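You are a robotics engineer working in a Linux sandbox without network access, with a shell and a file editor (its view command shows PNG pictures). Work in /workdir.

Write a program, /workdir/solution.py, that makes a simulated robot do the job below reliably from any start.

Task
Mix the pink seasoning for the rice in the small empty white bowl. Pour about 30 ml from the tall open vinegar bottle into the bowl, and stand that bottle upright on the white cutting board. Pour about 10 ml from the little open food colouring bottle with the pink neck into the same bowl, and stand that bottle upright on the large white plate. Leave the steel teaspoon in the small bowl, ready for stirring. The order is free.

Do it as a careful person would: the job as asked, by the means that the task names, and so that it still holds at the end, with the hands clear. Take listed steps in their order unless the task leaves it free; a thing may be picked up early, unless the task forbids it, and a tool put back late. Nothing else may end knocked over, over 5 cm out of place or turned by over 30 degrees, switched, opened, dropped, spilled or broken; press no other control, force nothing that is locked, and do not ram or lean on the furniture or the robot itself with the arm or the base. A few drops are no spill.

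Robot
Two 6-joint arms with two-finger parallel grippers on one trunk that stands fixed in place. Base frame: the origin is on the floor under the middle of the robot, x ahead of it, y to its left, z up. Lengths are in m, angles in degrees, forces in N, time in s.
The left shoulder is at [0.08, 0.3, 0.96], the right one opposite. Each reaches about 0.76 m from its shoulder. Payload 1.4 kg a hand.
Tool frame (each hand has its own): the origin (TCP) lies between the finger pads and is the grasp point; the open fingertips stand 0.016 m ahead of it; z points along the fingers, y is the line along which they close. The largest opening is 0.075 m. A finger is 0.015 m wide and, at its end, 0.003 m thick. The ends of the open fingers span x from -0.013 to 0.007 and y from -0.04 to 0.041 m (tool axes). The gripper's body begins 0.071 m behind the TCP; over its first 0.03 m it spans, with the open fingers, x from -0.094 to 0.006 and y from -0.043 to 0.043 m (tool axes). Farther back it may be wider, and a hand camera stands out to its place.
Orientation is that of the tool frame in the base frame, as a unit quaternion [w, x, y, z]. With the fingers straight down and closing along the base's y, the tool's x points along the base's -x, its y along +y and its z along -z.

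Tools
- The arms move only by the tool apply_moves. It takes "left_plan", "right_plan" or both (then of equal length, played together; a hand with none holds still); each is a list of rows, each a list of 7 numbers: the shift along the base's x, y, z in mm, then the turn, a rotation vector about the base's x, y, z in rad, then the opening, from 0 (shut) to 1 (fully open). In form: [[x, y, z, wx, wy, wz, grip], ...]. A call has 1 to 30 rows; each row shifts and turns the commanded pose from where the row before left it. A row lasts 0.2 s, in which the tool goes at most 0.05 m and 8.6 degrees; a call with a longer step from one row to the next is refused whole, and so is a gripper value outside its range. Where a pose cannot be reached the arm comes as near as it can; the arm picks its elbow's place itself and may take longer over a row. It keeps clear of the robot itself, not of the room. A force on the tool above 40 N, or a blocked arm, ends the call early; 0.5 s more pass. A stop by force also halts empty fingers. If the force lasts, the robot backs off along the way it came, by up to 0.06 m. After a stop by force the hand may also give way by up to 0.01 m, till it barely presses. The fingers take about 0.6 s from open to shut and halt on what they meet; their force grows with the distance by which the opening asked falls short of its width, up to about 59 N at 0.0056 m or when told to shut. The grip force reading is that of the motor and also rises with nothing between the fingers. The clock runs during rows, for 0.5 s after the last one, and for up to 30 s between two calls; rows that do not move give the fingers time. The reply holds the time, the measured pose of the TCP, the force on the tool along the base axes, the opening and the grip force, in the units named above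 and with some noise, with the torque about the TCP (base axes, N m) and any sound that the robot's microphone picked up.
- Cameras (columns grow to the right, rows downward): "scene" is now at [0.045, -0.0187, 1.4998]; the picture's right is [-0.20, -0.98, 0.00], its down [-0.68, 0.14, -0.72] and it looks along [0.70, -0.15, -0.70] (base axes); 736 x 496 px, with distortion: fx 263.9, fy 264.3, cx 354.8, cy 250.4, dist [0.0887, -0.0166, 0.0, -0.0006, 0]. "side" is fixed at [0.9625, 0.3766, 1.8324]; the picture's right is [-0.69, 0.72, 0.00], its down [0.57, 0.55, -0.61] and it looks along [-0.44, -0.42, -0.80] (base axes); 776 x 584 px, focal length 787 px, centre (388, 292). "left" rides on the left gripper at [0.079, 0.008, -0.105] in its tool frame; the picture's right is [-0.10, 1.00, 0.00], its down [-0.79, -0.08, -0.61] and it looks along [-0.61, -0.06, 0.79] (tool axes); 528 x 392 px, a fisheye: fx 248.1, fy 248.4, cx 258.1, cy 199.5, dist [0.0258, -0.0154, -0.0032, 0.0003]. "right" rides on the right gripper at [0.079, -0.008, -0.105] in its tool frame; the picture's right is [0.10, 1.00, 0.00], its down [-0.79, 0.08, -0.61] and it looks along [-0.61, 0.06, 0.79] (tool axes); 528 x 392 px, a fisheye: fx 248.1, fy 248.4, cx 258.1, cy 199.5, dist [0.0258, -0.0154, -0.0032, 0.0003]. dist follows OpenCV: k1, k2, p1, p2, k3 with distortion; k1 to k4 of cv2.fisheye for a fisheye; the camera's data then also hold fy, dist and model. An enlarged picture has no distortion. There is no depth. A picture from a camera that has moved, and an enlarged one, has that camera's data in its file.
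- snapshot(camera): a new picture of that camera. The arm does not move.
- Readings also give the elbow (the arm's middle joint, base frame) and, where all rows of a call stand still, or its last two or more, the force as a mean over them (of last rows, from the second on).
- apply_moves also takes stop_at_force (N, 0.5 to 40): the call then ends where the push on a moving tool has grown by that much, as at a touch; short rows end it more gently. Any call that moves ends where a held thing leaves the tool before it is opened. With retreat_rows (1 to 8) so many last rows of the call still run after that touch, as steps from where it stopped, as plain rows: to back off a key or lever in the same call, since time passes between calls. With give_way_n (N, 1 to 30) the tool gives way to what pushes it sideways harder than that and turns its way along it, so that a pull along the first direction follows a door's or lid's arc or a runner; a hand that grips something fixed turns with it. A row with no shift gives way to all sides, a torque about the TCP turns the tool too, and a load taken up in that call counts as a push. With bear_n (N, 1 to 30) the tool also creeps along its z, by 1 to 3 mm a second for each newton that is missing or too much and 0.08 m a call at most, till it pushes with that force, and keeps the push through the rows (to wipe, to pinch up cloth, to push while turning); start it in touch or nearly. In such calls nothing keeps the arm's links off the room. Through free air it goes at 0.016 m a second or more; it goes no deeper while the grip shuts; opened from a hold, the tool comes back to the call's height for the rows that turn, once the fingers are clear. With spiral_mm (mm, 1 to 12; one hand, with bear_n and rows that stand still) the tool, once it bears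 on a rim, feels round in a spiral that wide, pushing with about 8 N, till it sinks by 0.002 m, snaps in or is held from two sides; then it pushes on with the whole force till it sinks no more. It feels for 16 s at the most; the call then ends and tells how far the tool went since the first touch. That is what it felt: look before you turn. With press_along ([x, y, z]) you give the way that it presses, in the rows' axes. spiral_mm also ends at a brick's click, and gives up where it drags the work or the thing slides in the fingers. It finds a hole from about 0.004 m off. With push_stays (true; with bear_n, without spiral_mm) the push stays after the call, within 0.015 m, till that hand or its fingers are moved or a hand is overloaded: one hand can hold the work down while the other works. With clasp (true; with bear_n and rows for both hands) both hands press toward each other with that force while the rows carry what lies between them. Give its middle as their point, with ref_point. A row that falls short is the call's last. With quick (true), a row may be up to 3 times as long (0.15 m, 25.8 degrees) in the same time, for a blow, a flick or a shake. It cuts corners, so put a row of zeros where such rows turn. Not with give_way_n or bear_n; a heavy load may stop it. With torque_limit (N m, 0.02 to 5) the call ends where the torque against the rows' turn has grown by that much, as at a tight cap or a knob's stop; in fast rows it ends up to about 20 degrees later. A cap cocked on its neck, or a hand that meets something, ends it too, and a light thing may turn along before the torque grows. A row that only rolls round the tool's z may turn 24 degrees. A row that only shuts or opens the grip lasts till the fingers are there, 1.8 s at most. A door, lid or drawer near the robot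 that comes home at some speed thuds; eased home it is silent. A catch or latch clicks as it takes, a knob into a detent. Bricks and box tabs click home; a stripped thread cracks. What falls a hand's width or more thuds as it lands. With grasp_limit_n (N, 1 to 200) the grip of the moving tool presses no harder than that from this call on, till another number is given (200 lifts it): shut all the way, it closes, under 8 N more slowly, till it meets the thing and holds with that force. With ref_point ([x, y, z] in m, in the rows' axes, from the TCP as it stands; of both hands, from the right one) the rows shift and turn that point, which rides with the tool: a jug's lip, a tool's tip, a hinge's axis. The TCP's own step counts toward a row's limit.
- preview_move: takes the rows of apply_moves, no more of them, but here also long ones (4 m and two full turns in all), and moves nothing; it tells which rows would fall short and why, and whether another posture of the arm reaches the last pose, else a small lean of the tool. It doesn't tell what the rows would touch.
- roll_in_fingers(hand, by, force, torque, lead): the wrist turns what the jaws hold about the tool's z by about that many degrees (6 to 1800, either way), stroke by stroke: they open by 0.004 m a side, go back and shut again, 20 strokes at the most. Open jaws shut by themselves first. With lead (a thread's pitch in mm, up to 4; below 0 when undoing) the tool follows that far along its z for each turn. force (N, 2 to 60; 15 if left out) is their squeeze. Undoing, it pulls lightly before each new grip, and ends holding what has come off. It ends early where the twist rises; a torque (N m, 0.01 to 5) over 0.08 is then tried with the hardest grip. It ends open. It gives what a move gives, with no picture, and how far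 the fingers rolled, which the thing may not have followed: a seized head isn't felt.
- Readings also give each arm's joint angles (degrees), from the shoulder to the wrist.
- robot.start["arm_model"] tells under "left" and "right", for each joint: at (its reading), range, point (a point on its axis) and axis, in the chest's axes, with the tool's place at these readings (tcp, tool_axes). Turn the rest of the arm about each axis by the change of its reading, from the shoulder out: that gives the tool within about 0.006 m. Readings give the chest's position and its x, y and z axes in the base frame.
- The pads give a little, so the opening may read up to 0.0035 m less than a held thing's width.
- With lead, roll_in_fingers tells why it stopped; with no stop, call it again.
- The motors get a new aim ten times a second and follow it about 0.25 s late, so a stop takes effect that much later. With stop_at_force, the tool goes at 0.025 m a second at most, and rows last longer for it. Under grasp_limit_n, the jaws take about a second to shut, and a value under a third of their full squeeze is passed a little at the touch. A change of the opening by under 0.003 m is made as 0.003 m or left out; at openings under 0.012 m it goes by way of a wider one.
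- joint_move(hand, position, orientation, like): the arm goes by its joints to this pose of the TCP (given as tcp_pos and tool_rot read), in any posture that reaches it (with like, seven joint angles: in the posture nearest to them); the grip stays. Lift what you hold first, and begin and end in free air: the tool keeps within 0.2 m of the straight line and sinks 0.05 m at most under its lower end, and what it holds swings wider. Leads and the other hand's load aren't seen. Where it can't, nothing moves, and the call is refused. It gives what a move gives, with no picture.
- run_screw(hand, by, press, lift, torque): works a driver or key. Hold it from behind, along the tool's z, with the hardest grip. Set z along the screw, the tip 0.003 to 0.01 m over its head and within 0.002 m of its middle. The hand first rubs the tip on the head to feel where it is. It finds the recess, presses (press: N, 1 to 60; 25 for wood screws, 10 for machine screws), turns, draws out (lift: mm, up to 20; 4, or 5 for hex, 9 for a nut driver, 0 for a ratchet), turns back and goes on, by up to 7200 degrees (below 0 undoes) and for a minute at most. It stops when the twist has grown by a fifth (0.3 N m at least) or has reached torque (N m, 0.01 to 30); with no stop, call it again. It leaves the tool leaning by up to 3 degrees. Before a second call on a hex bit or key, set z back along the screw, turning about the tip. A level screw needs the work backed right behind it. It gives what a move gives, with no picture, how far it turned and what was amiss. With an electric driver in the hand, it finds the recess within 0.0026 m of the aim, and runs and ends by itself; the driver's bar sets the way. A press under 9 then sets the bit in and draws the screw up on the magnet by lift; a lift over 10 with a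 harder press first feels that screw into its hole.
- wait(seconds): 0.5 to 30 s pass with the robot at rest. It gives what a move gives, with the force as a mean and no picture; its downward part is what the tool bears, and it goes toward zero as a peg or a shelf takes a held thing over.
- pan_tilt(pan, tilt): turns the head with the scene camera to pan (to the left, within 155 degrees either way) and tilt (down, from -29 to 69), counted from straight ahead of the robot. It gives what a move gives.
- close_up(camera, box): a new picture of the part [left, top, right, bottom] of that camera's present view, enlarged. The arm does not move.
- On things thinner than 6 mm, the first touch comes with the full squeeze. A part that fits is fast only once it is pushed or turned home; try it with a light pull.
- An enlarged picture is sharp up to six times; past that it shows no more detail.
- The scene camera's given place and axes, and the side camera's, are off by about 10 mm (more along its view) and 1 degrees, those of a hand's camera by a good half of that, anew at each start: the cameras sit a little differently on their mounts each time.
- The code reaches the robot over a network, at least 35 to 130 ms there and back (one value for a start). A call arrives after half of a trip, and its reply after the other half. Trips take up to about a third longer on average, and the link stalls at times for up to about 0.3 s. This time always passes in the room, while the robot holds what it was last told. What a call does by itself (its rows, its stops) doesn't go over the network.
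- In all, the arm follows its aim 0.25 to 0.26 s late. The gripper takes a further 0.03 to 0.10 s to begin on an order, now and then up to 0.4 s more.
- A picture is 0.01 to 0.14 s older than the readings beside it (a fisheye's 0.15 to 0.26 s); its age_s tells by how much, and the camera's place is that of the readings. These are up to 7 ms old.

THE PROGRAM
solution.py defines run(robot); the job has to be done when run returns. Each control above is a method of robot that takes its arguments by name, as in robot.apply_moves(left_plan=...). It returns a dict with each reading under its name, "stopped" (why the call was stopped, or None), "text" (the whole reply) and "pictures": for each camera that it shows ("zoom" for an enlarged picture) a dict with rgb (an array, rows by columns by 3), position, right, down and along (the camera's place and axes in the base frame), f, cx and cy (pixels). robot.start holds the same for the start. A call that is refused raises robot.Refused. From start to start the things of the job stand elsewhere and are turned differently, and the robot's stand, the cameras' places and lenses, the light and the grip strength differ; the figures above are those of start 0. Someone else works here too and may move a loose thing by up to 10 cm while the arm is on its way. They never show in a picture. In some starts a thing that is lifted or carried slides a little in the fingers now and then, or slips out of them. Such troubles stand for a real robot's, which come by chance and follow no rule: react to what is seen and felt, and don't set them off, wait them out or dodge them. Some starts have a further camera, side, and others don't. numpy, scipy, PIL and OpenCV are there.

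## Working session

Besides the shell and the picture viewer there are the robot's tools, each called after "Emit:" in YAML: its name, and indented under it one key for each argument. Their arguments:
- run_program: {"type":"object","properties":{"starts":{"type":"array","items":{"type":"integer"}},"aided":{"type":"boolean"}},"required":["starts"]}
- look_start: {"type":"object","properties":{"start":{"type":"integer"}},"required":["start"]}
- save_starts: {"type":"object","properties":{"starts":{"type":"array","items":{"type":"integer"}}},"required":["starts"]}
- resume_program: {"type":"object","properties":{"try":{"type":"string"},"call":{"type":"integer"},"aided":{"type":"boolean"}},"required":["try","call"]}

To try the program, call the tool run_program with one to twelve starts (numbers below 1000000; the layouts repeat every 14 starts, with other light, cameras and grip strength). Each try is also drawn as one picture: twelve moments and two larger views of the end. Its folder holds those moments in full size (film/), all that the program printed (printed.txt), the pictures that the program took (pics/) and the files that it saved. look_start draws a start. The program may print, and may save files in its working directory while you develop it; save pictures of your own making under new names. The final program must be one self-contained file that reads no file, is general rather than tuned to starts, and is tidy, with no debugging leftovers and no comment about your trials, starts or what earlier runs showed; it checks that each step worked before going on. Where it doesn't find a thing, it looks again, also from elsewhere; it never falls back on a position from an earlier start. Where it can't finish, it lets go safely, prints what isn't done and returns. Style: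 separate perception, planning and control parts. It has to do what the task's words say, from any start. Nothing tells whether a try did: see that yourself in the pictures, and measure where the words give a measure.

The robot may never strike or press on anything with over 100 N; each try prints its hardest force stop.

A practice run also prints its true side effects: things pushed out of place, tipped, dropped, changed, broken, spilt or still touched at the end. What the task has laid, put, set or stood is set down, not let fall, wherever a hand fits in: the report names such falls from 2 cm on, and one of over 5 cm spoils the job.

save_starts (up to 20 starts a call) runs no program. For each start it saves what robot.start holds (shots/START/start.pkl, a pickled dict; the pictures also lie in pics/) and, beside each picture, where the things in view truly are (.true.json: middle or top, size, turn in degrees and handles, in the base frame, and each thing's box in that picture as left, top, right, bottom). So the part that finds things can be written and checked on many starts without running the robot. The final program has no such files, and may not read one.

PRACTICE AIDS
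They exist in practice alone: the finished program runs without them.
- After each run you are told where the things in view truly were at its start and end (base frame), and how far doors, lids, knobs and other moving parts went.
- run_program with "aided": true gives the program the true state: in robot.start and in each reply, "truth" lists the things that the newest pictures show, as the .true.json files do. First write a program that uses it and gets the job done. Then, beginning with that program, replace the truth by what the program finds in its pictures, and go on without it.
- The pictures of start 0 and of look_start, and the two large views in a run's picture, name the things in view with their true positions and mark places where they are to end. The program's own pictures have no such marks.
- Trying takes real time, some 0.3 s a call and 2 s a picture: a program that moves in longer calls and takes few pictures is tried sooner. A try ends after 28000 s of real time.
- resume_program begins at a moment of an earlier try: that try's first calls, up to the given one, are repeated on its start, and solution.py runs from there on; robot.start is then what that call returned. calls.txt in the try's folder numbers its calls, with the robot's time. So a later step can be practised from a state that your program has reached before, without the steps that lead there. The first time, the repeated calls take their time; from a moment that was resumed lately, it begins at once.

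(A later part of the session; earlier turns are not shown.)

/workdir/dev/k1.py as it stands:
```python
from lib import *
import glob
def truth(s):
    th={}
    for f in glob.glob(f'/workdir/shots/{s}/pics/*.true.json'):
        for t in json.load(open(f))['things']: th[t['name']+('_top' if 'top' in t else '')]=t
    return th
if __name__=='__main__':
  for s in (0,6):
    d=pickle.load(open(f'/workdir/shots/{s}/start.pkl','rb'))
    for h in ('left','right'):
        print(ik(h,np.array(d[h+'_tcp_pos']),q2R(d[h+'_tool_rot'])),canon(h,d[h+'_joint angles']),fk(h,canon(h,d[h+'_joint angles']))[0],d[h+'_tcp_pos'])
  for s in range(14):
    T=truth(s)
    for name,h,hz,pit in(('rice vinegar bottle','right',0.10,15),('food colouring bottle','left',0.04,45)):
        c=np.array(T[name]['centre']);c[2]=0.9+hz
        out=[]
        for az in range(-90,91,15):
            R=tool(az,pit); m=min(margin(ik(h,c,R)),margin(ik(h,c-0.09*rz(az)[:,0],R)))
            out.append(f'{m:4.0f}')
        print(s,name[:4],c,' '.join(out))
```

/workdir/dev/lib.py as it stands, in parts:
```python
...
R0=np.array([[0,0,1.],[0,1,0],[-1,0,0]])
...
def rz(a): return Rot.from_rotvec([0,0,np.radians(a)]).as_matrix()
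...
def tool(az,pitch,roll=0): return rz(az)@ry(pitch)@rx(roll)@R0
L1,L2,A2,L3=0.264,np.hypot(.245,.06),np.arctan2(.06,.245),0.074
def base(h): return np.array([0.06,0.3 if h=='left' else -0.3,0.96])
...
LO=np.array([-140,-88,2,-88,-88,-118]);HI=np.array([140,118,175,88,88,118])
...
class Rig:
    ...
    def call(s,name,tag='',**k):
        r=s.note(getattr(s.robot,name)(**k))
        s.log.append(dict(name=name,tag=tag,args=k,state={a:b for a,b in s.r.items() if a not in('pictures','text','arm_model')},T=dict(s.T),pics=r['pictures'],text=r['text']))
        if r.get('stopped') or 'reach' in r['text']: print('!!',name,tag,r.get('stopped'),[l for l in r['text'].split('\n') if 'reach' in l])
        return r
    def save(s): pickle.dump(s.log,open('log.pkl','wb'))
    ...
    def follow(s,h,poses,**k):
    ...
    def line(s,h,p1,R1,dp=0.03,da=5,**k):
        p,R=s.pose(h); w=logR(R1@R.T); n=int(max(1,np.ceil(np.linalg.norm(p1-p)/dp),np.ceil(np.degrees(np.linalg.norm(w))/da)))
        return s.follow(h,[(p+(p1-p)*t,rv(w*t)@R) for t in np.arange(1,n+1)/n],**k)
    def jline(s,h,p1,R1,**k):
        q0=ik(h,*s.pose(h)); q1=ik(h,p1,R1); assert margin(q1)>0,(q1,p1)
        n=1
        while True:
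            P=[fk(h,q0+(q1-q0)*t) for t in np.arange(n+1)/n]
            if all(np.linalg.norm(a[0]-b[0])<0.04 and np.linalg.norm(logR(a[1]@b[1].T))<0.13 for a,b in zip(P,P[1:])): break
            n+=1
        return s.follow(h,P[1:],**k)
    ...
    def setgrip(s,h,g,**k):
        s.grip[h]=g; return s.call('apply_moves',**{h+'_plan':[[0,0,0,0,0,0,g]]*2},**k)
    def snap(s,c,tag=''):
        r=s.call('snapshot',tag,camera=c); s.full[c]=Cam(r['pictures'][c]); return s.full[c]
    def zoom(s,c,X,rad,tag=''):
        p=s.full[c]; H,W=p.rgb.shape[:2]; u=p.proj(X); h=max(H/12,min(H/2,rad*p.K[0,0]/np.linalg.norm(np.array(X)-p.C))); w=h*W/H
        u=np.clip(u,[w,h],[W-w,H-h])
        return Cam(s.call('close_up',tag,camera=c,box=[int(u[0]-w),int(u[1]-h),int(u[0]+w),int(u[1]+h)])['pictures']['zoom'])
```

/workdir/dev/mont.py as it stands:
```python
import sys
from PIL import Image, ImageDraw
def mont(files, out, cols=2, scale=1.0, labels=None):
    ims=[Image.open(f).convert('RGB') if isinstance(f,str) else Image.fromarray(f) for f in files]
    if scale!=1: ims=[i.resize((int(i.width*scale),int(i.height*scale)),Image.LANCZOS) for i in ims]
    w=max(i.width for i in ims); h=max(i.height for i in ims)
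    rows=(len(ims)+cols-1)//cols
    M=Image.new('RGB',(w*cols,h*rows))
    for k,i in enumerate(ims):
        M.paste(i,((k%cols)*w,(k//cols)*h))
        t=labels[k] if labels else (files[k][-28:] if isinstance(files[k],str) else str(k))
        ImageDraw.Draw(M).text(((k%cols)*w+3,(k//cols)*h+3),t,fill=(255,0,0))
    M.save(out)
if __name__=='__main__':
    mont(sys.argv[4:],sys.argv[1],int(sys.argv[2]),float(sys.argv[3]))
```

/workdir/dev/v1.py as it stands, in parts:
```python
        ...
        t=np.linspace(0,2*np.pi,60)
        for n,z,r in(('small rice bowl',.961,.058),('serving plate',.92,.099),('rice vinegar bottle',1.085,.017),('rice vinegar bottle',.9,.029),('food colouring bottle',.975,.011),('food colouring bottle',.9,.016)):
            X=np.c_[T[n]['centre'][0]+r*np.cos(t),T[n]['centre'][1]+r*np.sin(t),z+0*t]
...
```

View /workdir/view/b.png

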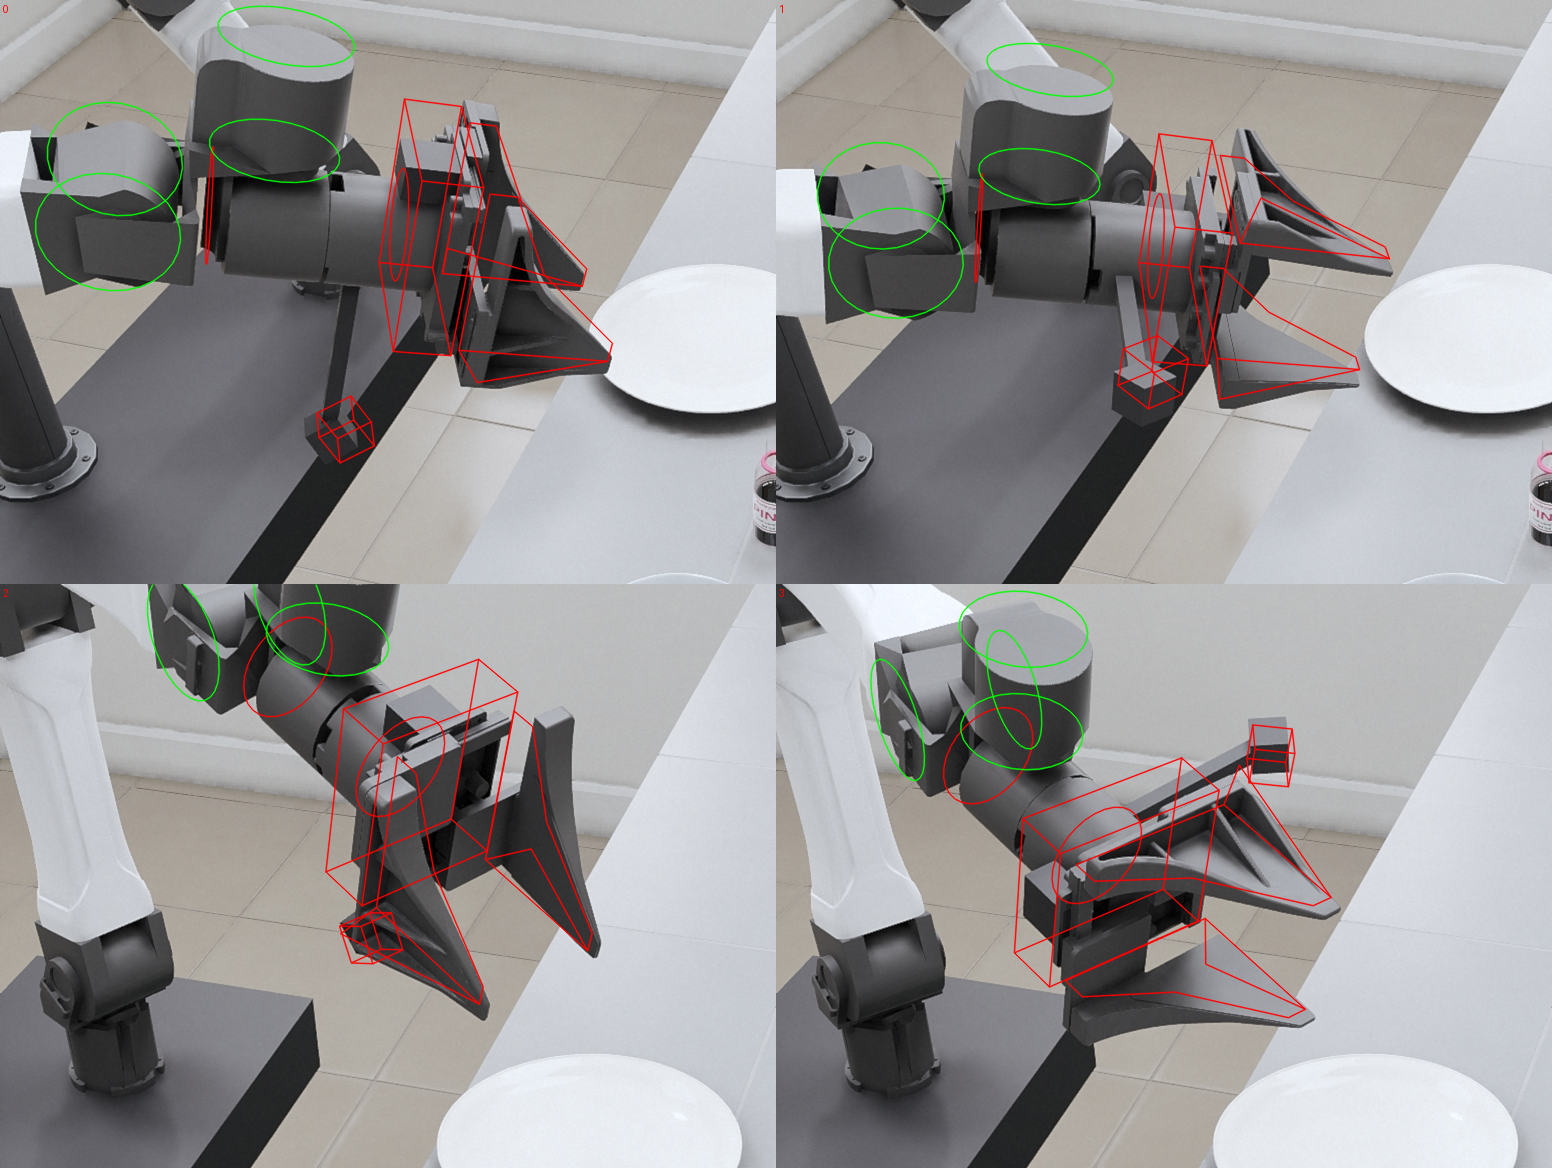

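```bash
cd /workdir/dev; cat > geo.py <<'E'
from lib import *
def rotv(axis,deg):
    a=np.radians(np.asarray(deg,float)); c,s=np.cos(a),np.sin(a); i,j=(axis+1)%3,(axis+2)%3
    R=np.zeros(a.shape+(3,3)); R[...,axis,axis]=1; R[...,i,i]=c; R[...,j,j]=c; R[...,j,i]=s; R[...,i,j]=-s
    return R
def ikv(h,p,R):
    W=p-0.1663*R[...,2]-0.044*R[...,0]-base(h)
    yaw=np.degrees(np.arctan2(W[...,1],W[...,0]))
    M=rotv(2,-yaw)@R@R0.T
    pitch=np.arctan2(-M[...,2,0],M[...,0,0]); j5=np.arcsin(np.clip(M[...,1,0],-1,1)); j6=np.arctan2(-M[...,1,2],M[...,1,1])
    r=np.hypot(W[...,0],W[...,1])-0.02-L3*np.cos(pitch); z=W[...,2]+L3*np.sin(pitch)
    D=np.hypot(r,z); c=(D*D+L1*L1-L2*L2)/(2*D*L1)
    e1=np.arctan2(z,r)+np.arccos(np.clip(c,-1,1))
    e2=np.arctan2(z-L1*np.sin(e1),r-L1*np.cos(e1))
    q2=np.pi/2-e1; s=A2-e2
    q=np.stack([yaw,*np.degrees([q2,s-q2+np.pi/2,pitch-s,j5,j6])],-1)
    m=np.minimum(np.minimum(q-LO,HI-q).min(-1),(L1+L2-D)*1000)
    return q,m
def hand_spheres(w):
    S=[]
    for s in(1,-1):
        for x,z,r in[(0,.012,.005),(-.003,0,.008),(-.002,-.015,.008),(-.018,-.015,.008),(-.004,-.032,.011),(-.033,-.03,.008),(-.006,-.052,.015),(-.03,-.052,.013),(-.055,-.05,.011),(-.082,-.055,.009)]:
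            S.append([x,s*(w/2+r*.8),z,r])
    for x in(-.083,-.057,-.031,-.005):
        for y in(-.032,0,.032): S.append([x,y,-.074,.014])
    S.append([-.08,0,-.09,.018])
    for z in(-.1,-.125,-.15,-.175): S.append([-.044,0,z,.032])
    for x in(0,.02,.04,.06): S.append([x,0,-.12,.01])
    S.append([.087,0,-.116,.021])
    return np.array(S)
def spheres(h,p,R,q,w):
    S=hand_spheres(w); P=p[...,None,:]+S[:,:3]@np.swapaxes(R,-1,-2)
    W=p-0.1663*R[...,2]-0.044*R[...,0]
    M=rotv(2,q[...,0])@rotv(1,q[...,1]+q[...,2]-90+q[...,3])
    A=W[...,None,:]+np.array([[0,0,.05],[0,0,.068],[-.04,0,.01],[-.074,0,0]])@np.swapaxes(M,-1,-2)
    E=base(h)+(rotv(2,q[...,0])@(np.array([.02,0,0])+rotv(1,q[...,1])[...,2]*L1)[...,None])[...,0]
    F=A[...,3:,:]+(E[...,None,:]-A[...,3:,:])*np.linspace(.2,1,5)[:,None]
    return np.concatenate([P,A,F],-2),np.r_[S[:,3],.04,.04,.04,.045,[.042]*5]
def sdf_cone(P,c,z0,z1,r0,r1):
    d=np.hypot(P[...,0]-c[0],P[...,1]-c[1]); z=P[...,2]
    t=np.clip(((d-r0)*(r1-r0)+(z-z0)*(z1-z0))/((r1-r0)**2+(z1-z0)**2),0,1)
    side=np.hypot(d-r0-t*(r1-r0),z-z0-t*(z1-z0)); top=np.hypot(np.maximum(d-r1,0),z-z1)
    ins=(z<z1)&(d<r0+(r1-r0)*np.clip((z-z0)/(z1-z0),0,1))
    return np.minimum(side,top)*np.where(ins,-1,1)
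VIN=dict(H=.198,lip=.013,S=np.array([[0,0,z,r] for z,r in[(.02,.033),(.05,.031),(.08,.031),(.11,.031),(.13,.029),(.155,.022),(.175,.017),(.188,.016)]]))
COL=dict(H=.086,lip=.008,S=np.array([[0,0,z,r] for z,r in[(.01,.018),(.03,.017),(.05,.017),(.07,.012),(.08,.01)]]))
def grasp_in_bottle(hz,pit,depth):
    R=tool(0,pit); return np.array([depth,0,hz]),R
def pour_pose(B,gp,gR,lip,al,sg,th):
    RB=rotv(2,al)@rotv(1,th)@rotv(2,sg)
    lipv=(rotv(2,al)@rotv(1,th))@np.array([B['lip'],0,B['H']])
    o=lip-lipv
    return o,RB,o+RB@gp,RB@gR
E
cat > k2.py <<'E'
from geo import *
from k1 import truth
import sys
C=np.array([.04,0,1.49])
for s in map(int,sys.argv[1:]):
  T=truth(s); b=np.array(T['small rice bowl']['centre'])
  for B,h,hz,pit,ths in((COL,'left',.04,35,[55,70,85,100]),(VIN,'right',.10,12,[65,80,95])):
    gp,gR=grasp_in_bottle(hz,pit,0.0)
    print(s,h,b, 'rows: alpha, cols: sigma')
    sg=1 if h=='left' else -1
    sgs=sg*np.arange(0,151,15)
    print('     ',''.join(f'{x:12d}' for x in sgs))
    for al in -sg*np.arange(30,181,15):
        out=[]
        for sig in sgs:
            res='      .     '
            for up in np.arange(.015,.1,.005):
                lip=np.r_[b[:2]-0.015*rz(al)[:2,0],.961+up]
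                o,RB,p,R=pour_pose(B,gp,gR,lip,al,sig,np.array(ths))
                q,m=ikv(h,p,R); P,r=spheres(h,p,R,q,2*B['S'][2,3])
                P=np.concatenate([P,o[:,None]+B['S'][:,:3]@np.swapaxes(RB,-1,-2)],1); r=np.r_[r,B['S'][:,3]]
                cl=(np.minimum(sdf_cone(P,b,.9,.961,.04,.059),P[...,2]-.9)-r).min()
                if cl>.014:
                    t=np.radians(np.arange(-75,76,15)); X=np.c_[b[0]+.03*np.cos(t),b[1]+.03*np.sin(t),.912+0*t]
                    d=X-C; d/=np.linalg.norm(d,axis=1)[:,None]; V=P-C
                    dist=np.sqrt(np.maximum((V*V).sum(-1)[...,None]-(V@d.T)**2,0))-r[:,None]
                    vis=(dist.min(1)>0.002).mean(-1).min()
                    if m.min()>5: res=f'  {m.min():3.0f}/{up*1000:2.0f}/{vis*100:3.0f}'
                    break
            out.append(res)
        print(f'{al:5d}',''.join(out))
E
python3 k2.py 2 7
```

```text
2 left [ 0.529 -0.008  0.93 ] rows: alpha, cols: sigma
                 0          15          30          45          60          75          90         105         120         135         150
  -30       .           .           .           .           .           .           .           .           .           .           .     
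  -45       .           .           .           .           .           .           .           .           .           .           .     
  -60       .           .           .           .           .           .           .           .           .           .           .     
  -75       .           .           .           .           .           .           .           .           .           .           .     
  -90       .           .           .           .           .         7/65/  0      .           .           .           .           .     
 -105       .           .           .           .        23/65/  0   21/65/  0    8/65/  0      .           .           .           .     
 -120       .           .           .        29/65/  0   25/65/  0   19/65/  0   14/65/  0    6/70/  0      .           .           .     
 -135       .           .           .        16/65/  0   15/65/  0   15/65/  0   17/65/  0    8/70/  9      .           .           .     
 -150       .           .           .           .         7/65/ 18   13/65/ 18   19/65/  9    9/70/  9      .           .           .     
 -165       .           .           .           .           .        10/65/ 55   21/65/ 36    9/70/ 27      .           .           .     
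 -180       .           .           .           .           .         8/65/ 55   23/65/ 55    8/70/ 45      .           .           .     
2 right [ 0.529 -0.008  0.93 ] rows: alpha, cols: sigma
                 0         -15         -30         -45         -60         -75         -90        -105        -120        -135        -150
   30       .           .           .           .           .           .           .           .           .           .           .     
   45       .           .           .           .           .           .           .           .           .           .           .     
   60       .           .           .           .           .         8/65/  0      .           .           .           .           .     
   75       .           .           .        14/55/100   30/55/  0   20/65/  0   17/75/  0      .           .           .           .     
   90       .           .           .        38/55/100   42/55/ 36   37/65/ 27   22/75/ 36    6/95/ 55      .           .           .     
  105       .           .        16/55/100   38/55/100   34/55/100   28/65/100   22/75/100   11/95/100      .           .           .     
  120       .           .        21/55/100   24/55/100   23/55/100   23/65/100   23/75/100   14/95/100      .           .           .     
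  135       .           .           .        11/55/100   14/55/100   18/65/100   23/75/100   16/95/100      .           .           .     
  150       .           .           .           .           .        13/65/100   24/75/100   17/95/100      .           .           .     
  165       .           .           .           .           .         7/65/100   24/75/100   18/95/100      .           .           .     
  180       .           .           .           .           .           .        25/75/100   15/95/100      .           .           .     
7 left [ 0.563 -0.138  0.93 ] rows: alpha, cols: sigma
                 0          15          30          45          60          75          90         105         120         135         150
  -30       .           .           .           .           .           .           .           .           .           .           .     
  -45       .           .           .           .           .           .           .           .           .           .           .     
  -60       .           .           .           .           .           .           .           .           .           .           .     
  -75       .           .           .           .           .           .           .           .           .           .           .     
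  -90       .           .           .           .           .           .           .           .           .           .           .     
 -105       .           .           .           .           .           .           .           .           .           .           .     
 -120       .           .           .           .           .           .         5/65/  0    6/70/  0      .           .           .     
 -135       .           .           .           .           .         6/65/  0   15/65/  0   16/70/  0      .           .           .     
 -150       .           .           .           .           .        11/65/  0   18/65/  0   23/70/  9      .           .           .     
 -165       .           .           .           .           .         6/65/ 18   20/65/  9   28/70/  9      .           .           .     
 -180       .           .           .           .           .           .        22/65/ 45   29/70/ 36      .           .           .     
7 right [ 0.563 -0.138  0.93 ] rows: alpha, cols: sigma
                 0         -15         -30         -45         -60         -75         -90        -105        -120        -135        -150
   30       .           .           .           .           .           .           .           .           .           .           .     
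   45       .           .           .           .           .           .           .           .           .           .           .     
   60       .           .           .        17/55/100   29/55/  9   19/65/  0   15/75/  0      .           .           .           .     
   75       .           .        11/55/100   40/55/100   41/55/ 55   36/65/ 45   22/75/ 45      .           .           .           .     
   90       .           .        24/55/100   39/55/100   35/55/100   29/65/100   22/75/100    8/95/100      .           .           .     
  105       .           .        26/55/100   24/55/100   23/55/100   23/65/100   23/75/100   11/95/100      .           .           .     
  120       .           .        11/55/100   12/55/100   14/55/100   18/65/100   23/75/100   13/95/100      .           .           .     
  135       .           .           .           .           .        13/65/100   24/75/100   14/95/100      .           .           .     
  150       .           .           .           .           .         7/65/100   24/75/100   14/95/100      .           .           .     
  165       .           .           .           .           .           .        25/75/100   10/95/100      .           .           .     
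  180       .           .           .           .           .           .        11/75/100      .           .           .           .     
```

```bash
cd /workdir/dev; sed -e 's/sgs=sg\*np.arange(0,151,15)/sgs=-sg*np.arange(0,151,15)/; s/for al in -sg\*np.arange(30,181,15)/for al in sg*np.arange(-30,136,15)/; s/,(VIN,.right.,.10,12,\[65,80,95\]))/,)/' k2.py > k3.py; python3 k3.py 2 7 10 11
```

```text
2 left [ 0.529 -0.008  0.93 ] rows: alpha, cols: sigma
                 0         -15         -30         -45         -60         -75         -90        -105        -120        -135        -150
  -30       .           .           .           .           .           .           .           .           .           .           .     
  -15       .           .           .           .           .           .           .           .           .           .           .     
    0       .           .           .           .           .           .           .           .           .           .           .     
   15       .           .           .           .           .           .           .           .           .           .           .     
   30       .           .           .           .        11/65/ 27   12/65/ 27      .           .           .           .           .     
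   45       .           .           .        17/65/ 18   28/65/ 27   22/65/ 45   11/65/ 27      .           .           .           .     
   60       .           .           .        24/65/ 82   20/65/  9   17/65/ 27   15/65/ 18    7/70/ 36      .           .           .     
   75       .           .           .        10/65/100   11/65/ 36   14/65/  0   18/65/ 18    8/70/  9      .           .           .     
   90       .           .           .           .           .        12/65/  9   20/65/  0    9/70/  0      .           .           .     
  105       .           .           .           .           .         9/65/ 18   22/65/  0    9/70/  0      .           .           .     
  120       .           .           .           .           .         7/65/  0   24/65/  0    8/70/  0      .           .           .     
  135       .           .           .           .           .           .        28/65/  0      .           .           .           .     
7 left [ 0.563 -0.138  0.93 ] rows: alpha, cols: sigma
                 0         -15         -30         -45         -60         -75         -90        -105        -120        -135        -150
  -30       .           .           .           .           .           .           .           .           .           .           .     
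  -15       .           .           .           .           .           .           .           .           .           .           .     
    0       .           .           .           .           .           .           .           .           .           .           .     
   15       .           .           .           .           .           .           .           .           .           .           .     
   30       .           .           .           .           .           .           .           .           .           .           .     
   45       .           .           .           .           .           .        14/65/ 36   11/70/ 45      .           .           .     
   60       .           .           .           .           .        10/65/ 27   17/65/  9   19/70/ 27      .           .           .     
   75       .           .           .           .           .        10/65/ 55   19/65/  0   25/70/  0      .           .           .     
   90       .           .           .           .           .           .        21/65/  0   28/70/  0      .           .           .     
  105       .           .           .           .           .           .        15/65/  0   29/70/  0      .           .           .     
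  120       .           .           .           .           .           .           .        20/70/  0      .           .           .     
  135       .           .           .           .           .           .           .           .           .           .           .     
10 left [ 0.6   -0.107  0.93 ] rows: alpha, cols: sigma
                 0         -15         -30         -45         -60         -75         -90        -105        -120        -135        -150
  -30       .           .           .           .           .           .           .           .           .           .           .     
  -15       .           .           .           .           .           .           .           .           .           .           .     
    0       .           .           .           .           .           .           .           .           .           .           .     
   15       .           .           .           .           .           .           .           .           .           .           .     
   30       .           .           .           .           .           .           .           .           .           .           .     
   45       .           .           .           .           .           .           .         8/70/ 55      .           .           .     
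   60       .           .           .           .           .           .        16/65/ 27   17/70/ 36      .           .           .     
   75       .           .           .           .           .           .        18/65/  9   24/70/  9      .           .           .     
   90       .           .           .           .           .           .        20/65/  0   30/70/  0      .           .           .     
  105       .           .           .           .           .           .        12/65/  0   31/70/  0      .           .           .     
  120       .           .           .           .           .           .           .        17/70/  0      .           .           .     
  135       .           .           .           .           .           .           .           .           .           .           .     
11 left [0.528 0.059 0.93 ] rows: alpha, cols: sigma
                 0         -15         -30         -45         -60         -75         -90        -105        -120        -135        -150
  -30       .           .           .           .           .           .           .           .           .           .           .     
  -15       .           .           .           .           .           .           .           .           .           .           .     
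    0       .           .           .           .           .           .           .           .           .           .           .     
   15       .           .           .           .           .           .           .           .           .           .           .     
   30       .           .           .           .           .         6/65/ 27      .           .           .           .           .     
   45       .           .           .        26/65/  9   23/65/ 45   21/65/ 45    8/65/ 45      .           .           .           .     
   60       .           .        20/60/ 82   33/65/ 36   26/65/ 36   19/65/ 45   14/65/ 36      .           .           .           .     
   75       .           .        18/60/100   16/65/100   15/65/ 18   15/65/  0   17/65/ 27      .           .           .           .     
   90       .           .           .           .         7/65/ 64   13/65/  9   19/65/  9      .           .           .           .     
  105       .           .           .           .           .        10/65/  9   21/65/  0      .           .           .           .     
  120       .           .           .           .           .         8/65/  0   23/65/  0      .           .           .           .     
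  135       .           .           .           .           .           .        24/65/  0      .           .           .           .     
```

```bash
cd /workdir; cat > solution.py <<'E'
import sys; sys.path.insert(0,'/workdir/dev')
from geo import *
def park(g,h):
    s=1 if h=='left' else -1
    g.jline(h,base(h)+rz(s*60)@[0.3,0,0.2],tool(s*60,30))
def do(g,name,B,h,hz,pit,al,sg,ths,goal,force):
    c=np.array(g.T[name]['centre']); c[2]=.9; d=c-base(h); az=np.degrees(np.arctan2(d[1],d[0]))
    gp,gR=grasp_in_bottle(hz,pit,0.004); p=c+rz(az)@gp; R=rz(az)@gR; back=-rz(az)[:,0]
    g.jline(h,p+back*.13+[0,0,.1],R); g.line(h,p+back*.08,R); g.line(h,p+back*.08,R)
    g.snap(h,'pre'); g.zoom(h,c+[0,0,B['H']/2],B['H']*.65,'pre')
    g.line(h,p,R,dp=.015); g.line(h,p,R); g.snap(h,'at')
    g.setgrip(h,0,grasp_limit_n=force); g.call('wait',seconds=.7); print(h,'width',g.r[h+'_width'],g.r[h+'_gripper_force'],g.r[h+'_force'],g.T[name])
    g.snap(h,'held')
    g.line(h,p+[0,0,.1],R,dp=.015); print(g.r[h+'_force'],g.T[name]); g.snap(h,'lifted')
    b=np.array(g.T['small rice bowl']['centre']); lip=np.r_[b[:2]-0.015*rz(al)[:2,0],.961+.06]
    P=[]
    for th in np.arange(0,ths[0]+1,5.):
        up=max(0,(1-th/ths[0]))*(B['H']-.02)
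        o,RB,p1,R1=pour_pose(B,gp,gR,lip+[0,0,up],al,sg,th); P.append((p1,R1))
    g.jline(h,*P[0]); g.follow(h,P[1:]); g.line(h,*P[-1])
    for th in ths:
        o,RB,p1,R1=pour_pose(B,gp,gR,lip,al,sg,th); g.line(h,p1,R1)
        g.call('wait',seconds=1.0)
        print(th,g.r['time'],g.err(h,p1,R1),g.T[name]['tilt'],np.array(g.T[name]['centre'])-(o+RB@[0,0,B['H']/2]),g.r[h+'_force'])
        g.snap(h,f'pour{th}'); g.zoom('side',b+[0,0,.05],.11,f'pour{th}')
        if h=='right': g.zoom('scene',b,.07,f'pour{th}')
    g.line(h,*P[-1]); g.follow(h,P[::-1]); g.snap(h,'after')
    d=goal-base(h); az=np.degrees(np.arctan2(d[1],d[0])); p=goal+rz(az)@gp; R=rz(az)@gR; back=-rz(az)[:,0]
    g.jline(h,p+[0,0,.1],R); g.line(h,p+[0,0,.02],R); g.line(h,p+[0,0,.02],R); print(g.T[name],g.r[h+'_force'])
    for i in range(8):
        g.call('apply_moves',**{h+'_plan':[[0,0,-4,0,0,0,0]]}); print(g.err(h,p,R),g.r[h+'_force'],g.T[name]['foot_top_z'],g.T[name]['tilt'])
    g.setgrip(h,1); g.call('wait',seconds=.5); g.line(h,p+back*.08+[0,0,.01],R,dp=.015); g.snap(h,'post'); g.zoom(h,goal+[0,0,B['H']/2],B['H']*.65,'post')
    g.line(h,p+back*.12+[0,0,.12],R); park(g,h)
    g.zoom('scene',b,.07,'bowl'); g.zoom('side',b,.07,'bowl')
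def run(robot):
    g=Rig(robot)
    try:
        row=[0,0,30,0,0,0,1]
        r=g.call('apply_moves',left_plan=[row]*4,right_plan=[row]*4)
        for h in('left','right'): park(g,h)
        g.call('pan_tilt',pan=0,tilt=48); g.snap('scene','survey')
        do(g,'food colouring bottle',COL,'left',.04,35,-120,60,np.arange(55,92,4.),np.array(g.T['serving plate_top']['top']),30)
        do(g,'rice vinegar bottle',VIN,'right',.10,12,100,-45,np.arange(60,85,2.),np.array(g.T['board_top']['top'])+[-.06,-.08,0],45)
    finally: g.save()
E
```

```text
(no output)
```

Emit:
run_program:
  starts: [2]
  aided: true

```text
start 2: the program ran to its end; ended at 167 s after 188 calls; force stops 0; side effects: vinegar tipped; spilled 32 ml or g; something was spilt; picture: runs/006_start2/film.png
truly, at the start (base frame, m): rice vinegar bottle middle [0.568, -0.224, 0.999], turned -75.0 degrees; small rice bowl middle [0.529, -0.008, 0.93], turned -125.0 degrees; board top [0.765, 0.03, 0.911], turned -88.0 degrees; food colouring bottle middle [0.482, 0.126, 0.943], turned 71.0 degrees; serving plate top [0.52, 0.27, 0.906], turned -90.0 degrees; teaspoon middle [0.372, 0.066, 0.907], turned -75.0 degrees; serving plate middle [0.52, 0.27, 0.91], turned -90.0 degrees; vinegar cap middle [0.5, -0.35, 0.908], turned -90.0 degrees; right unit drawer middle [0.577, -0.25, 0.78], slid to 0.0 (shut 0.0, open 0.475); colouring cap middle [0.6, 0.38, 0.908], turned -90.0 degrees; right middle cupboard door middle [0.379, 0.226, 0.51], turned to 0.0 degrees (shut 0.0, open 108.0)
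truly, at the end (base frame, m): rice vinegar bottle middle [0.682, -0.003, 0.94], turned -71.0 degrees; small rice bowl middle [0.522, 0.017, 0.93], turned -130.0 degrees; board top [0.765, 0.03, 0.911], turned -88.0 degrees; food colouring bottle middle [0.529, 0.27, 0.949], turned 91.0 degrees; serving plate top [0.52, 0.27, 0.906], turned -90.0 degrees; teaspoon middle [0.372, 0.066, 0.907], turned -75.0 degrees; vinegar cap middle [0.5, -0.35, 0.908], turned -90.0 degrees
truly, parts that move: right unit drawer slides from 0 (shut) to 475 (open) mm: 0 at the start, 0 to 0 on the way, 0 at the end; right middle cupboard door turns from 0 (shut) to 108 (open) degrees: 0 at the start, 0 to 0 on the way, 0 at the end; lunch box catch turns from 0 (shut) to 100 (open) degrees: 0 at the start, 0 to 0 on the way, 0 at the end
ht width 0.0568 43.9 [-4.4, 0.1, -0.5] {'name': 'rice vinegar bottle', 'centre': [0.568, -0.224, 0.999], 'size': [0.058, 0.058, 0.198], 'yaw': -75.0, 'tilt': 0, 'foot_top_z': [0.9, 1.098]}
!! apply_moves  stopped in row 7 (right hand): the held thing left the tool; the commanded pose is now the measured one []
[-0.9, -0.1, -0.8] {'name': 'rice vinegar bottle', 'centre': [0.548, -0.227, 0.999], 'size': [0.058, 0.058, 0.198], 'yaw': -72.0, 'tilt': 1, 'foot_top_z': [0.9, 1.099]}
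60.0 104.8 [14.5  7.7 16.5  0.3 -4.5  2.1] 59 [ 0.0304 -0.0634 -0.0088] [1.1, 4.4, 8.1]
62.0 107.8 [-32.6 -29.1 -63.3  -3.3  13.2  -4. ] 84 [-0.0608 -0.1181 -0.048 ] [-2.0, -0.6, 0.3]
64.0 110.9 [-19.1  -5.7 -42.2   0.1   8.6  -2.4] 77 [-0.043  -0.097  -0.0403] [0.4, 0.1, -0.1]
66.0 114.0 [-0.3  2.9 -2.9  0.9  0.5  0.3] 63 [-0.0022 -0.081  -0.0236] [1.8, 1.3, -0.3]
68.0 116.7 [0.4 1.  0.8 0.3 0.  0.3] 60 [ 0.0046 -0.078  -0.024 ] [-1.1, -1.5, -0.2]
70.0 119.5 [ 0.2  0.7  0.5  0.4 -0.2  0.2] 59 [ 0.0085 -0.0752 -0.0254] [-0.8, -1.2, -1.2]
72.0 122.4 [-0.  -0.2  3.6  0.  -0.5  0.4] 56 [ 0.0143 -0.0705 -0.0258] [-2.9, -2.4, 0.7]
74.0 125.1 [-0.9  1.8  3.2  0.7 -0.   0.4] 57 [ 0.0142 -0.068  -0.0252] [-4.1, -3.0, 0.4]
76.0 127.9 [ 0.8 -0.5 -0.2  0.1 -0.1  0.4] 58 [ 0.0172 -0.0695 -0.0267] [-4.5, -2.4, 0.4]
78.0 130.6 [-0.3  1.  -0.2  0.2 -0.2  0.1] 60 [ 0.0161 -0.0692 -0.0241] [-4.9, -3.9, 0.6]
80.0 133.4 [ 0.7 -0.3  0.2 -0.4  0.   0.4] 62 [ 0.0181 -0.071  -0.0206] [-2.5, -2.2, 0.5]
82.0 136.2 [ 0.1  1.  -0.8  0.2 -0.1  0.2] 63 [ 0.0181 -0.0699 -0.0201] [-5.0, -3.8, 0.3]
84.0 138.9 [ 0.8 -0.7  1.4 -0.4  0.   0.1] 49 [ 0.0361 -0.0399 -0.0356] [-3.4, -2.7, 0.1]
!! apply_moves  stopped in row 2 (right hand): the arm was blocked; the commanded pose is now the measured one []
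{'name': 'rice vinegar bottle', 'centre': [0.643, -0.065, 0.999], 'size': [0.058, 0.058, 0.198], 'yaw': -39.0, 'tilt': 23, 'foot_top_z': [0.892, 1.106]} [-1.4, 0.3, 1.1]
[ 7.4  8.4 79.2  4.  -8.7  0.2] [5.9, 3.0, 3.8] [0.892, 1.106] 23
[ 8.   8.8 78.9  4.2 -9.1  0.2] [6.2, 2.0, 3.4] [0.892, 1.106] 24
[ 8.5  8.9 79.1  4.5 -9.9  0.2] [4.8, 2.6, 4.6] [0.892, 1.106] 24
[  8.2   8.1  79.7   4.7 -10.2   0.3] [10.6, 5.4, 5.6] [0.892, 1.106] 24
[  7.8   8.4  79.4   4.7 -10.5   0.1] [8.9, 4.2, 7.0] [0.892, 1.106] 23
[  6.5   7.9  79.6   4.8 -10.8   0.3] [-3.5, -1.0, 4.9] [0.892, 1.106] 23
[  6.5   7.9  79.8   5.  -10.9   0.1] [4.9, 2.2, 7.5] [0.892, 1.106] 23
[  6.5   7.8  79.8   5.  -11.2   0.3] [5.1, 2.4, 8.1] [0.892, 1.106] 23
```

```bash
cd /workdir; head -30 runs/006_start2/printed.txt | cut -c1-260; cd dev; cat > show.py <<'E'
import sys,re
from lib import *
from mont import mont
def show(run,pat,cols,scale=1,cam=None,kind=None,out='../view/a.png',sl=slice(None)):
    L=pickle.load(open(f'../runs/{run}/log.pkl','rb')); ims=[];lab=[]
    for i,e in enumerate(L):
        if e['pics'] and re.search(pat,e['tag']+'|'+e['name'][0]+'|'+e['args'].get('camera','')):
            ims.append(list(e['pics'].values())[0]['rgb']); lab.append(f"{i} {e['tag']} {e['args'].get('camera')} t={e['state']['time']}")
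    mont(ims[sl],out,cols,scale,lab[sl]); print(len(ims))
if __name__=='__main__':
    show(sys.argv[1],sys.argv[2],int(sys.argv[3]),float(sys.argv[4]),out='../view/'+(sys.argv[5] if len(sys.argv)>5 else 'a')+'.png',sl=eval('np.s_['+sys.argv[6]+']') if len(sys.argv)>6 else slice(None))
E
python3 show.py 006_start2 'left' 3 1 a '0:15'
```

```text
left width 0.0311 25.8 [-0.7, -0.5, 1.7] {'name': 'food colouring bottle', 'centre': [0.483, 0.127, 0.943], 'size': [0.032, 0.032, 0.086], 'yaw': 72.0, 'tilt': 1, 'foot_top_z': [0.9, 0.986]}
[0.1, 1.2, -3.2] {'name': 'food colouring bottle', 'centre': [0.482, 0.127, 1.03], 'size': [0.032, 0.032, 0.086], 'yaw': 72.0, 'tilt': 2, 'foot_top_z': [0.986, 1.073]}
55.0 31.9 [ 0.1  0.4 -5.8  0.7  0.5 -0.2] 54 [ 0.0006  0.0005 -0.0129] [1.5, -2.0, -1.0]
59.0 34.6 [ 0.2 -0.2 -0.4 -0.4  0.4 -0.1] 57 [ 0.001   0.0005 -0.0087] [3.7, -2.6, 0.3]
63.0 37.2 [ 0.4 -0.6  2.9  0.1 -0.2 -0.1] 61 [ 0.0015  0.0007 -0.0056] [4.0, -4.4, 1.0]
67.0 39.9 [-0.3  0.1  0.7 -0.4 -0.1 -0.1] 65 [ 0.0011  0.001  -0.0076] [3.5, -3.0, 1.7]
71.0 42.5 [-0.6  0.1  3.   0.  -0.3 -0.4] 70 [ 0.0019  0.0015 -0.0056] [0.5, -0.9, 0.0]
75.0 45.2 [ 0.   0.6  6.3 -0.2 -0.7  0. ] 74 [ 0.0027  0.0022 -0.0026] [2.1, 0.3, 1.5]
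79.0 47.9 [-0.  -0.1  3.5 -0.3 -0.1 -0.1] 77 [ 0.0036  0.0011 -0.0056] [-0.2, 0.0, 1.5]
83.0 50.6 [ 0.4 -0.2 -1.3  0.1 -0.  -0.2] 82 [ 0.0037  0.0012 -0.0107] [0.2, -1.0, 1.4]
87.0 53.2 [ 0.5 -0.   0.2 -0.1 -0.   0.2] 85 [ 0.0048  0.0015 -0.0087] [0.0, -0.1, 1.9]
91.0 56.0 [-0.1  0.5  0.1 -0.   0.3  0. ] 89 [ 0.0051  0.0019 -0.0087] [0.9, -0.5, 1.4]
{'name': 'food colouring bottle', 'centre': [0.521, 0.27, 0.968], 'size': [0.032, 0.032, 0.086], 'yaw': 91.0, 'tilt': 1, 'foot_top_z': [0.924, 1.011]} [0.1, -0.6, 1.7]
[ 0.   1.3 15.6  0.2 -0.1  0.2] [0.3, -0.5, 2.1] [0.922, 1.008] 1
[-0.3  1.3 11.   0.2 -0.   0.2] [1.0, 0.1, 1.7] [0.917, 1.004] 1
[ 0.3  1.4  7.8  0.2 -0.1  0.2] [-0.5, -0.5, 2.0] [0.914, 1.001] 1
[0.5 1.2 2.8 0.2 0.1 0.2] [0.1, -0.3, 2.2] [0.909, 0.996] 1
[ 0.5  1.4 -0.2  0.2 -0.2  0.2] [-2.3, 0.1, 1.8] [0.906, 0.993] 1
[ 2.8  0.9 -0.   0.1 -0.9  0.2] [-1.4, -1.1, 3.5] [0.906, 0.993] 2
[ 4.3  1.3 -0.1  0.1 -1.6  0.2] [-0.9, -1.1, 3.6] [0.906, 0.993] 2
[ 6.3  1.2 -0.1 -0.  -2.4  0.1] [0.1, 0.2, 4.5] [0.906, 0.994] 3
right width 0.0568 43.9 [-4.4, 0.1, -0.5] {'name': 'rice vinegar bottle', 'centre': [0.568, -0.224, 0.999], 'size': [0.058, 0.058, 0.198], 'yaw': -75.0, 'tilt': 0, 'foot_top_z': [0.9, 1.098]}
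!! apply_moves  stopped in row 7 (right hand): the held thing left the tool; the commanded pose is now the measured one []
[-0.9, -0.1, -0.8] {'name': 'rice vinegar bottle', 'centre': [0.548, -0.227, 0.999], 'size': [0.058, 0.058, 0.198], 'yaw': -72.0, 'tilt': 1, 'foot_top_z': [0.9, 1.099]}
60.0 104.8 [14.5  7.7 16.5  0.3 -4.5  2.1] 59 [ 0.0304 -0.0634 -0.0088] [1.1, 4.4, 8.1]
62.0 107.8 [-32.6 -29.1 -63.3  -3.3  13.2  -4. ] 84 [-0.0608 -0.1181 -0.048 ] [-2.0, -0.6, 0.3]
64.0 110.9 [-19.1  -5.7 -42.2   0.1   8.6  -2.4] 77 [-0.043  -0.097  -0.0403] [0.4, 0.1, -0.1]
66.0 114.0 [-0.3  2.9 -2.9  0.9  0.5  0.3] 63 [-0.0022 -0.081  -0.0236] [1.8, 1.3, -0.3]
68.0 116.7 [0.4 1.  0.8 0.3 0.  0.3] 60 [ 0.0046 -0.078  -0.024 ] [-1.1, -1.5, -0.2]
70.0 119.5 [ 0.2  0.7  0.5  0.4 -0.2  0.2] 59 [ 0.0085 -0.0752 -0.0254] [-0.8, -1.2, -1.2]
18
```

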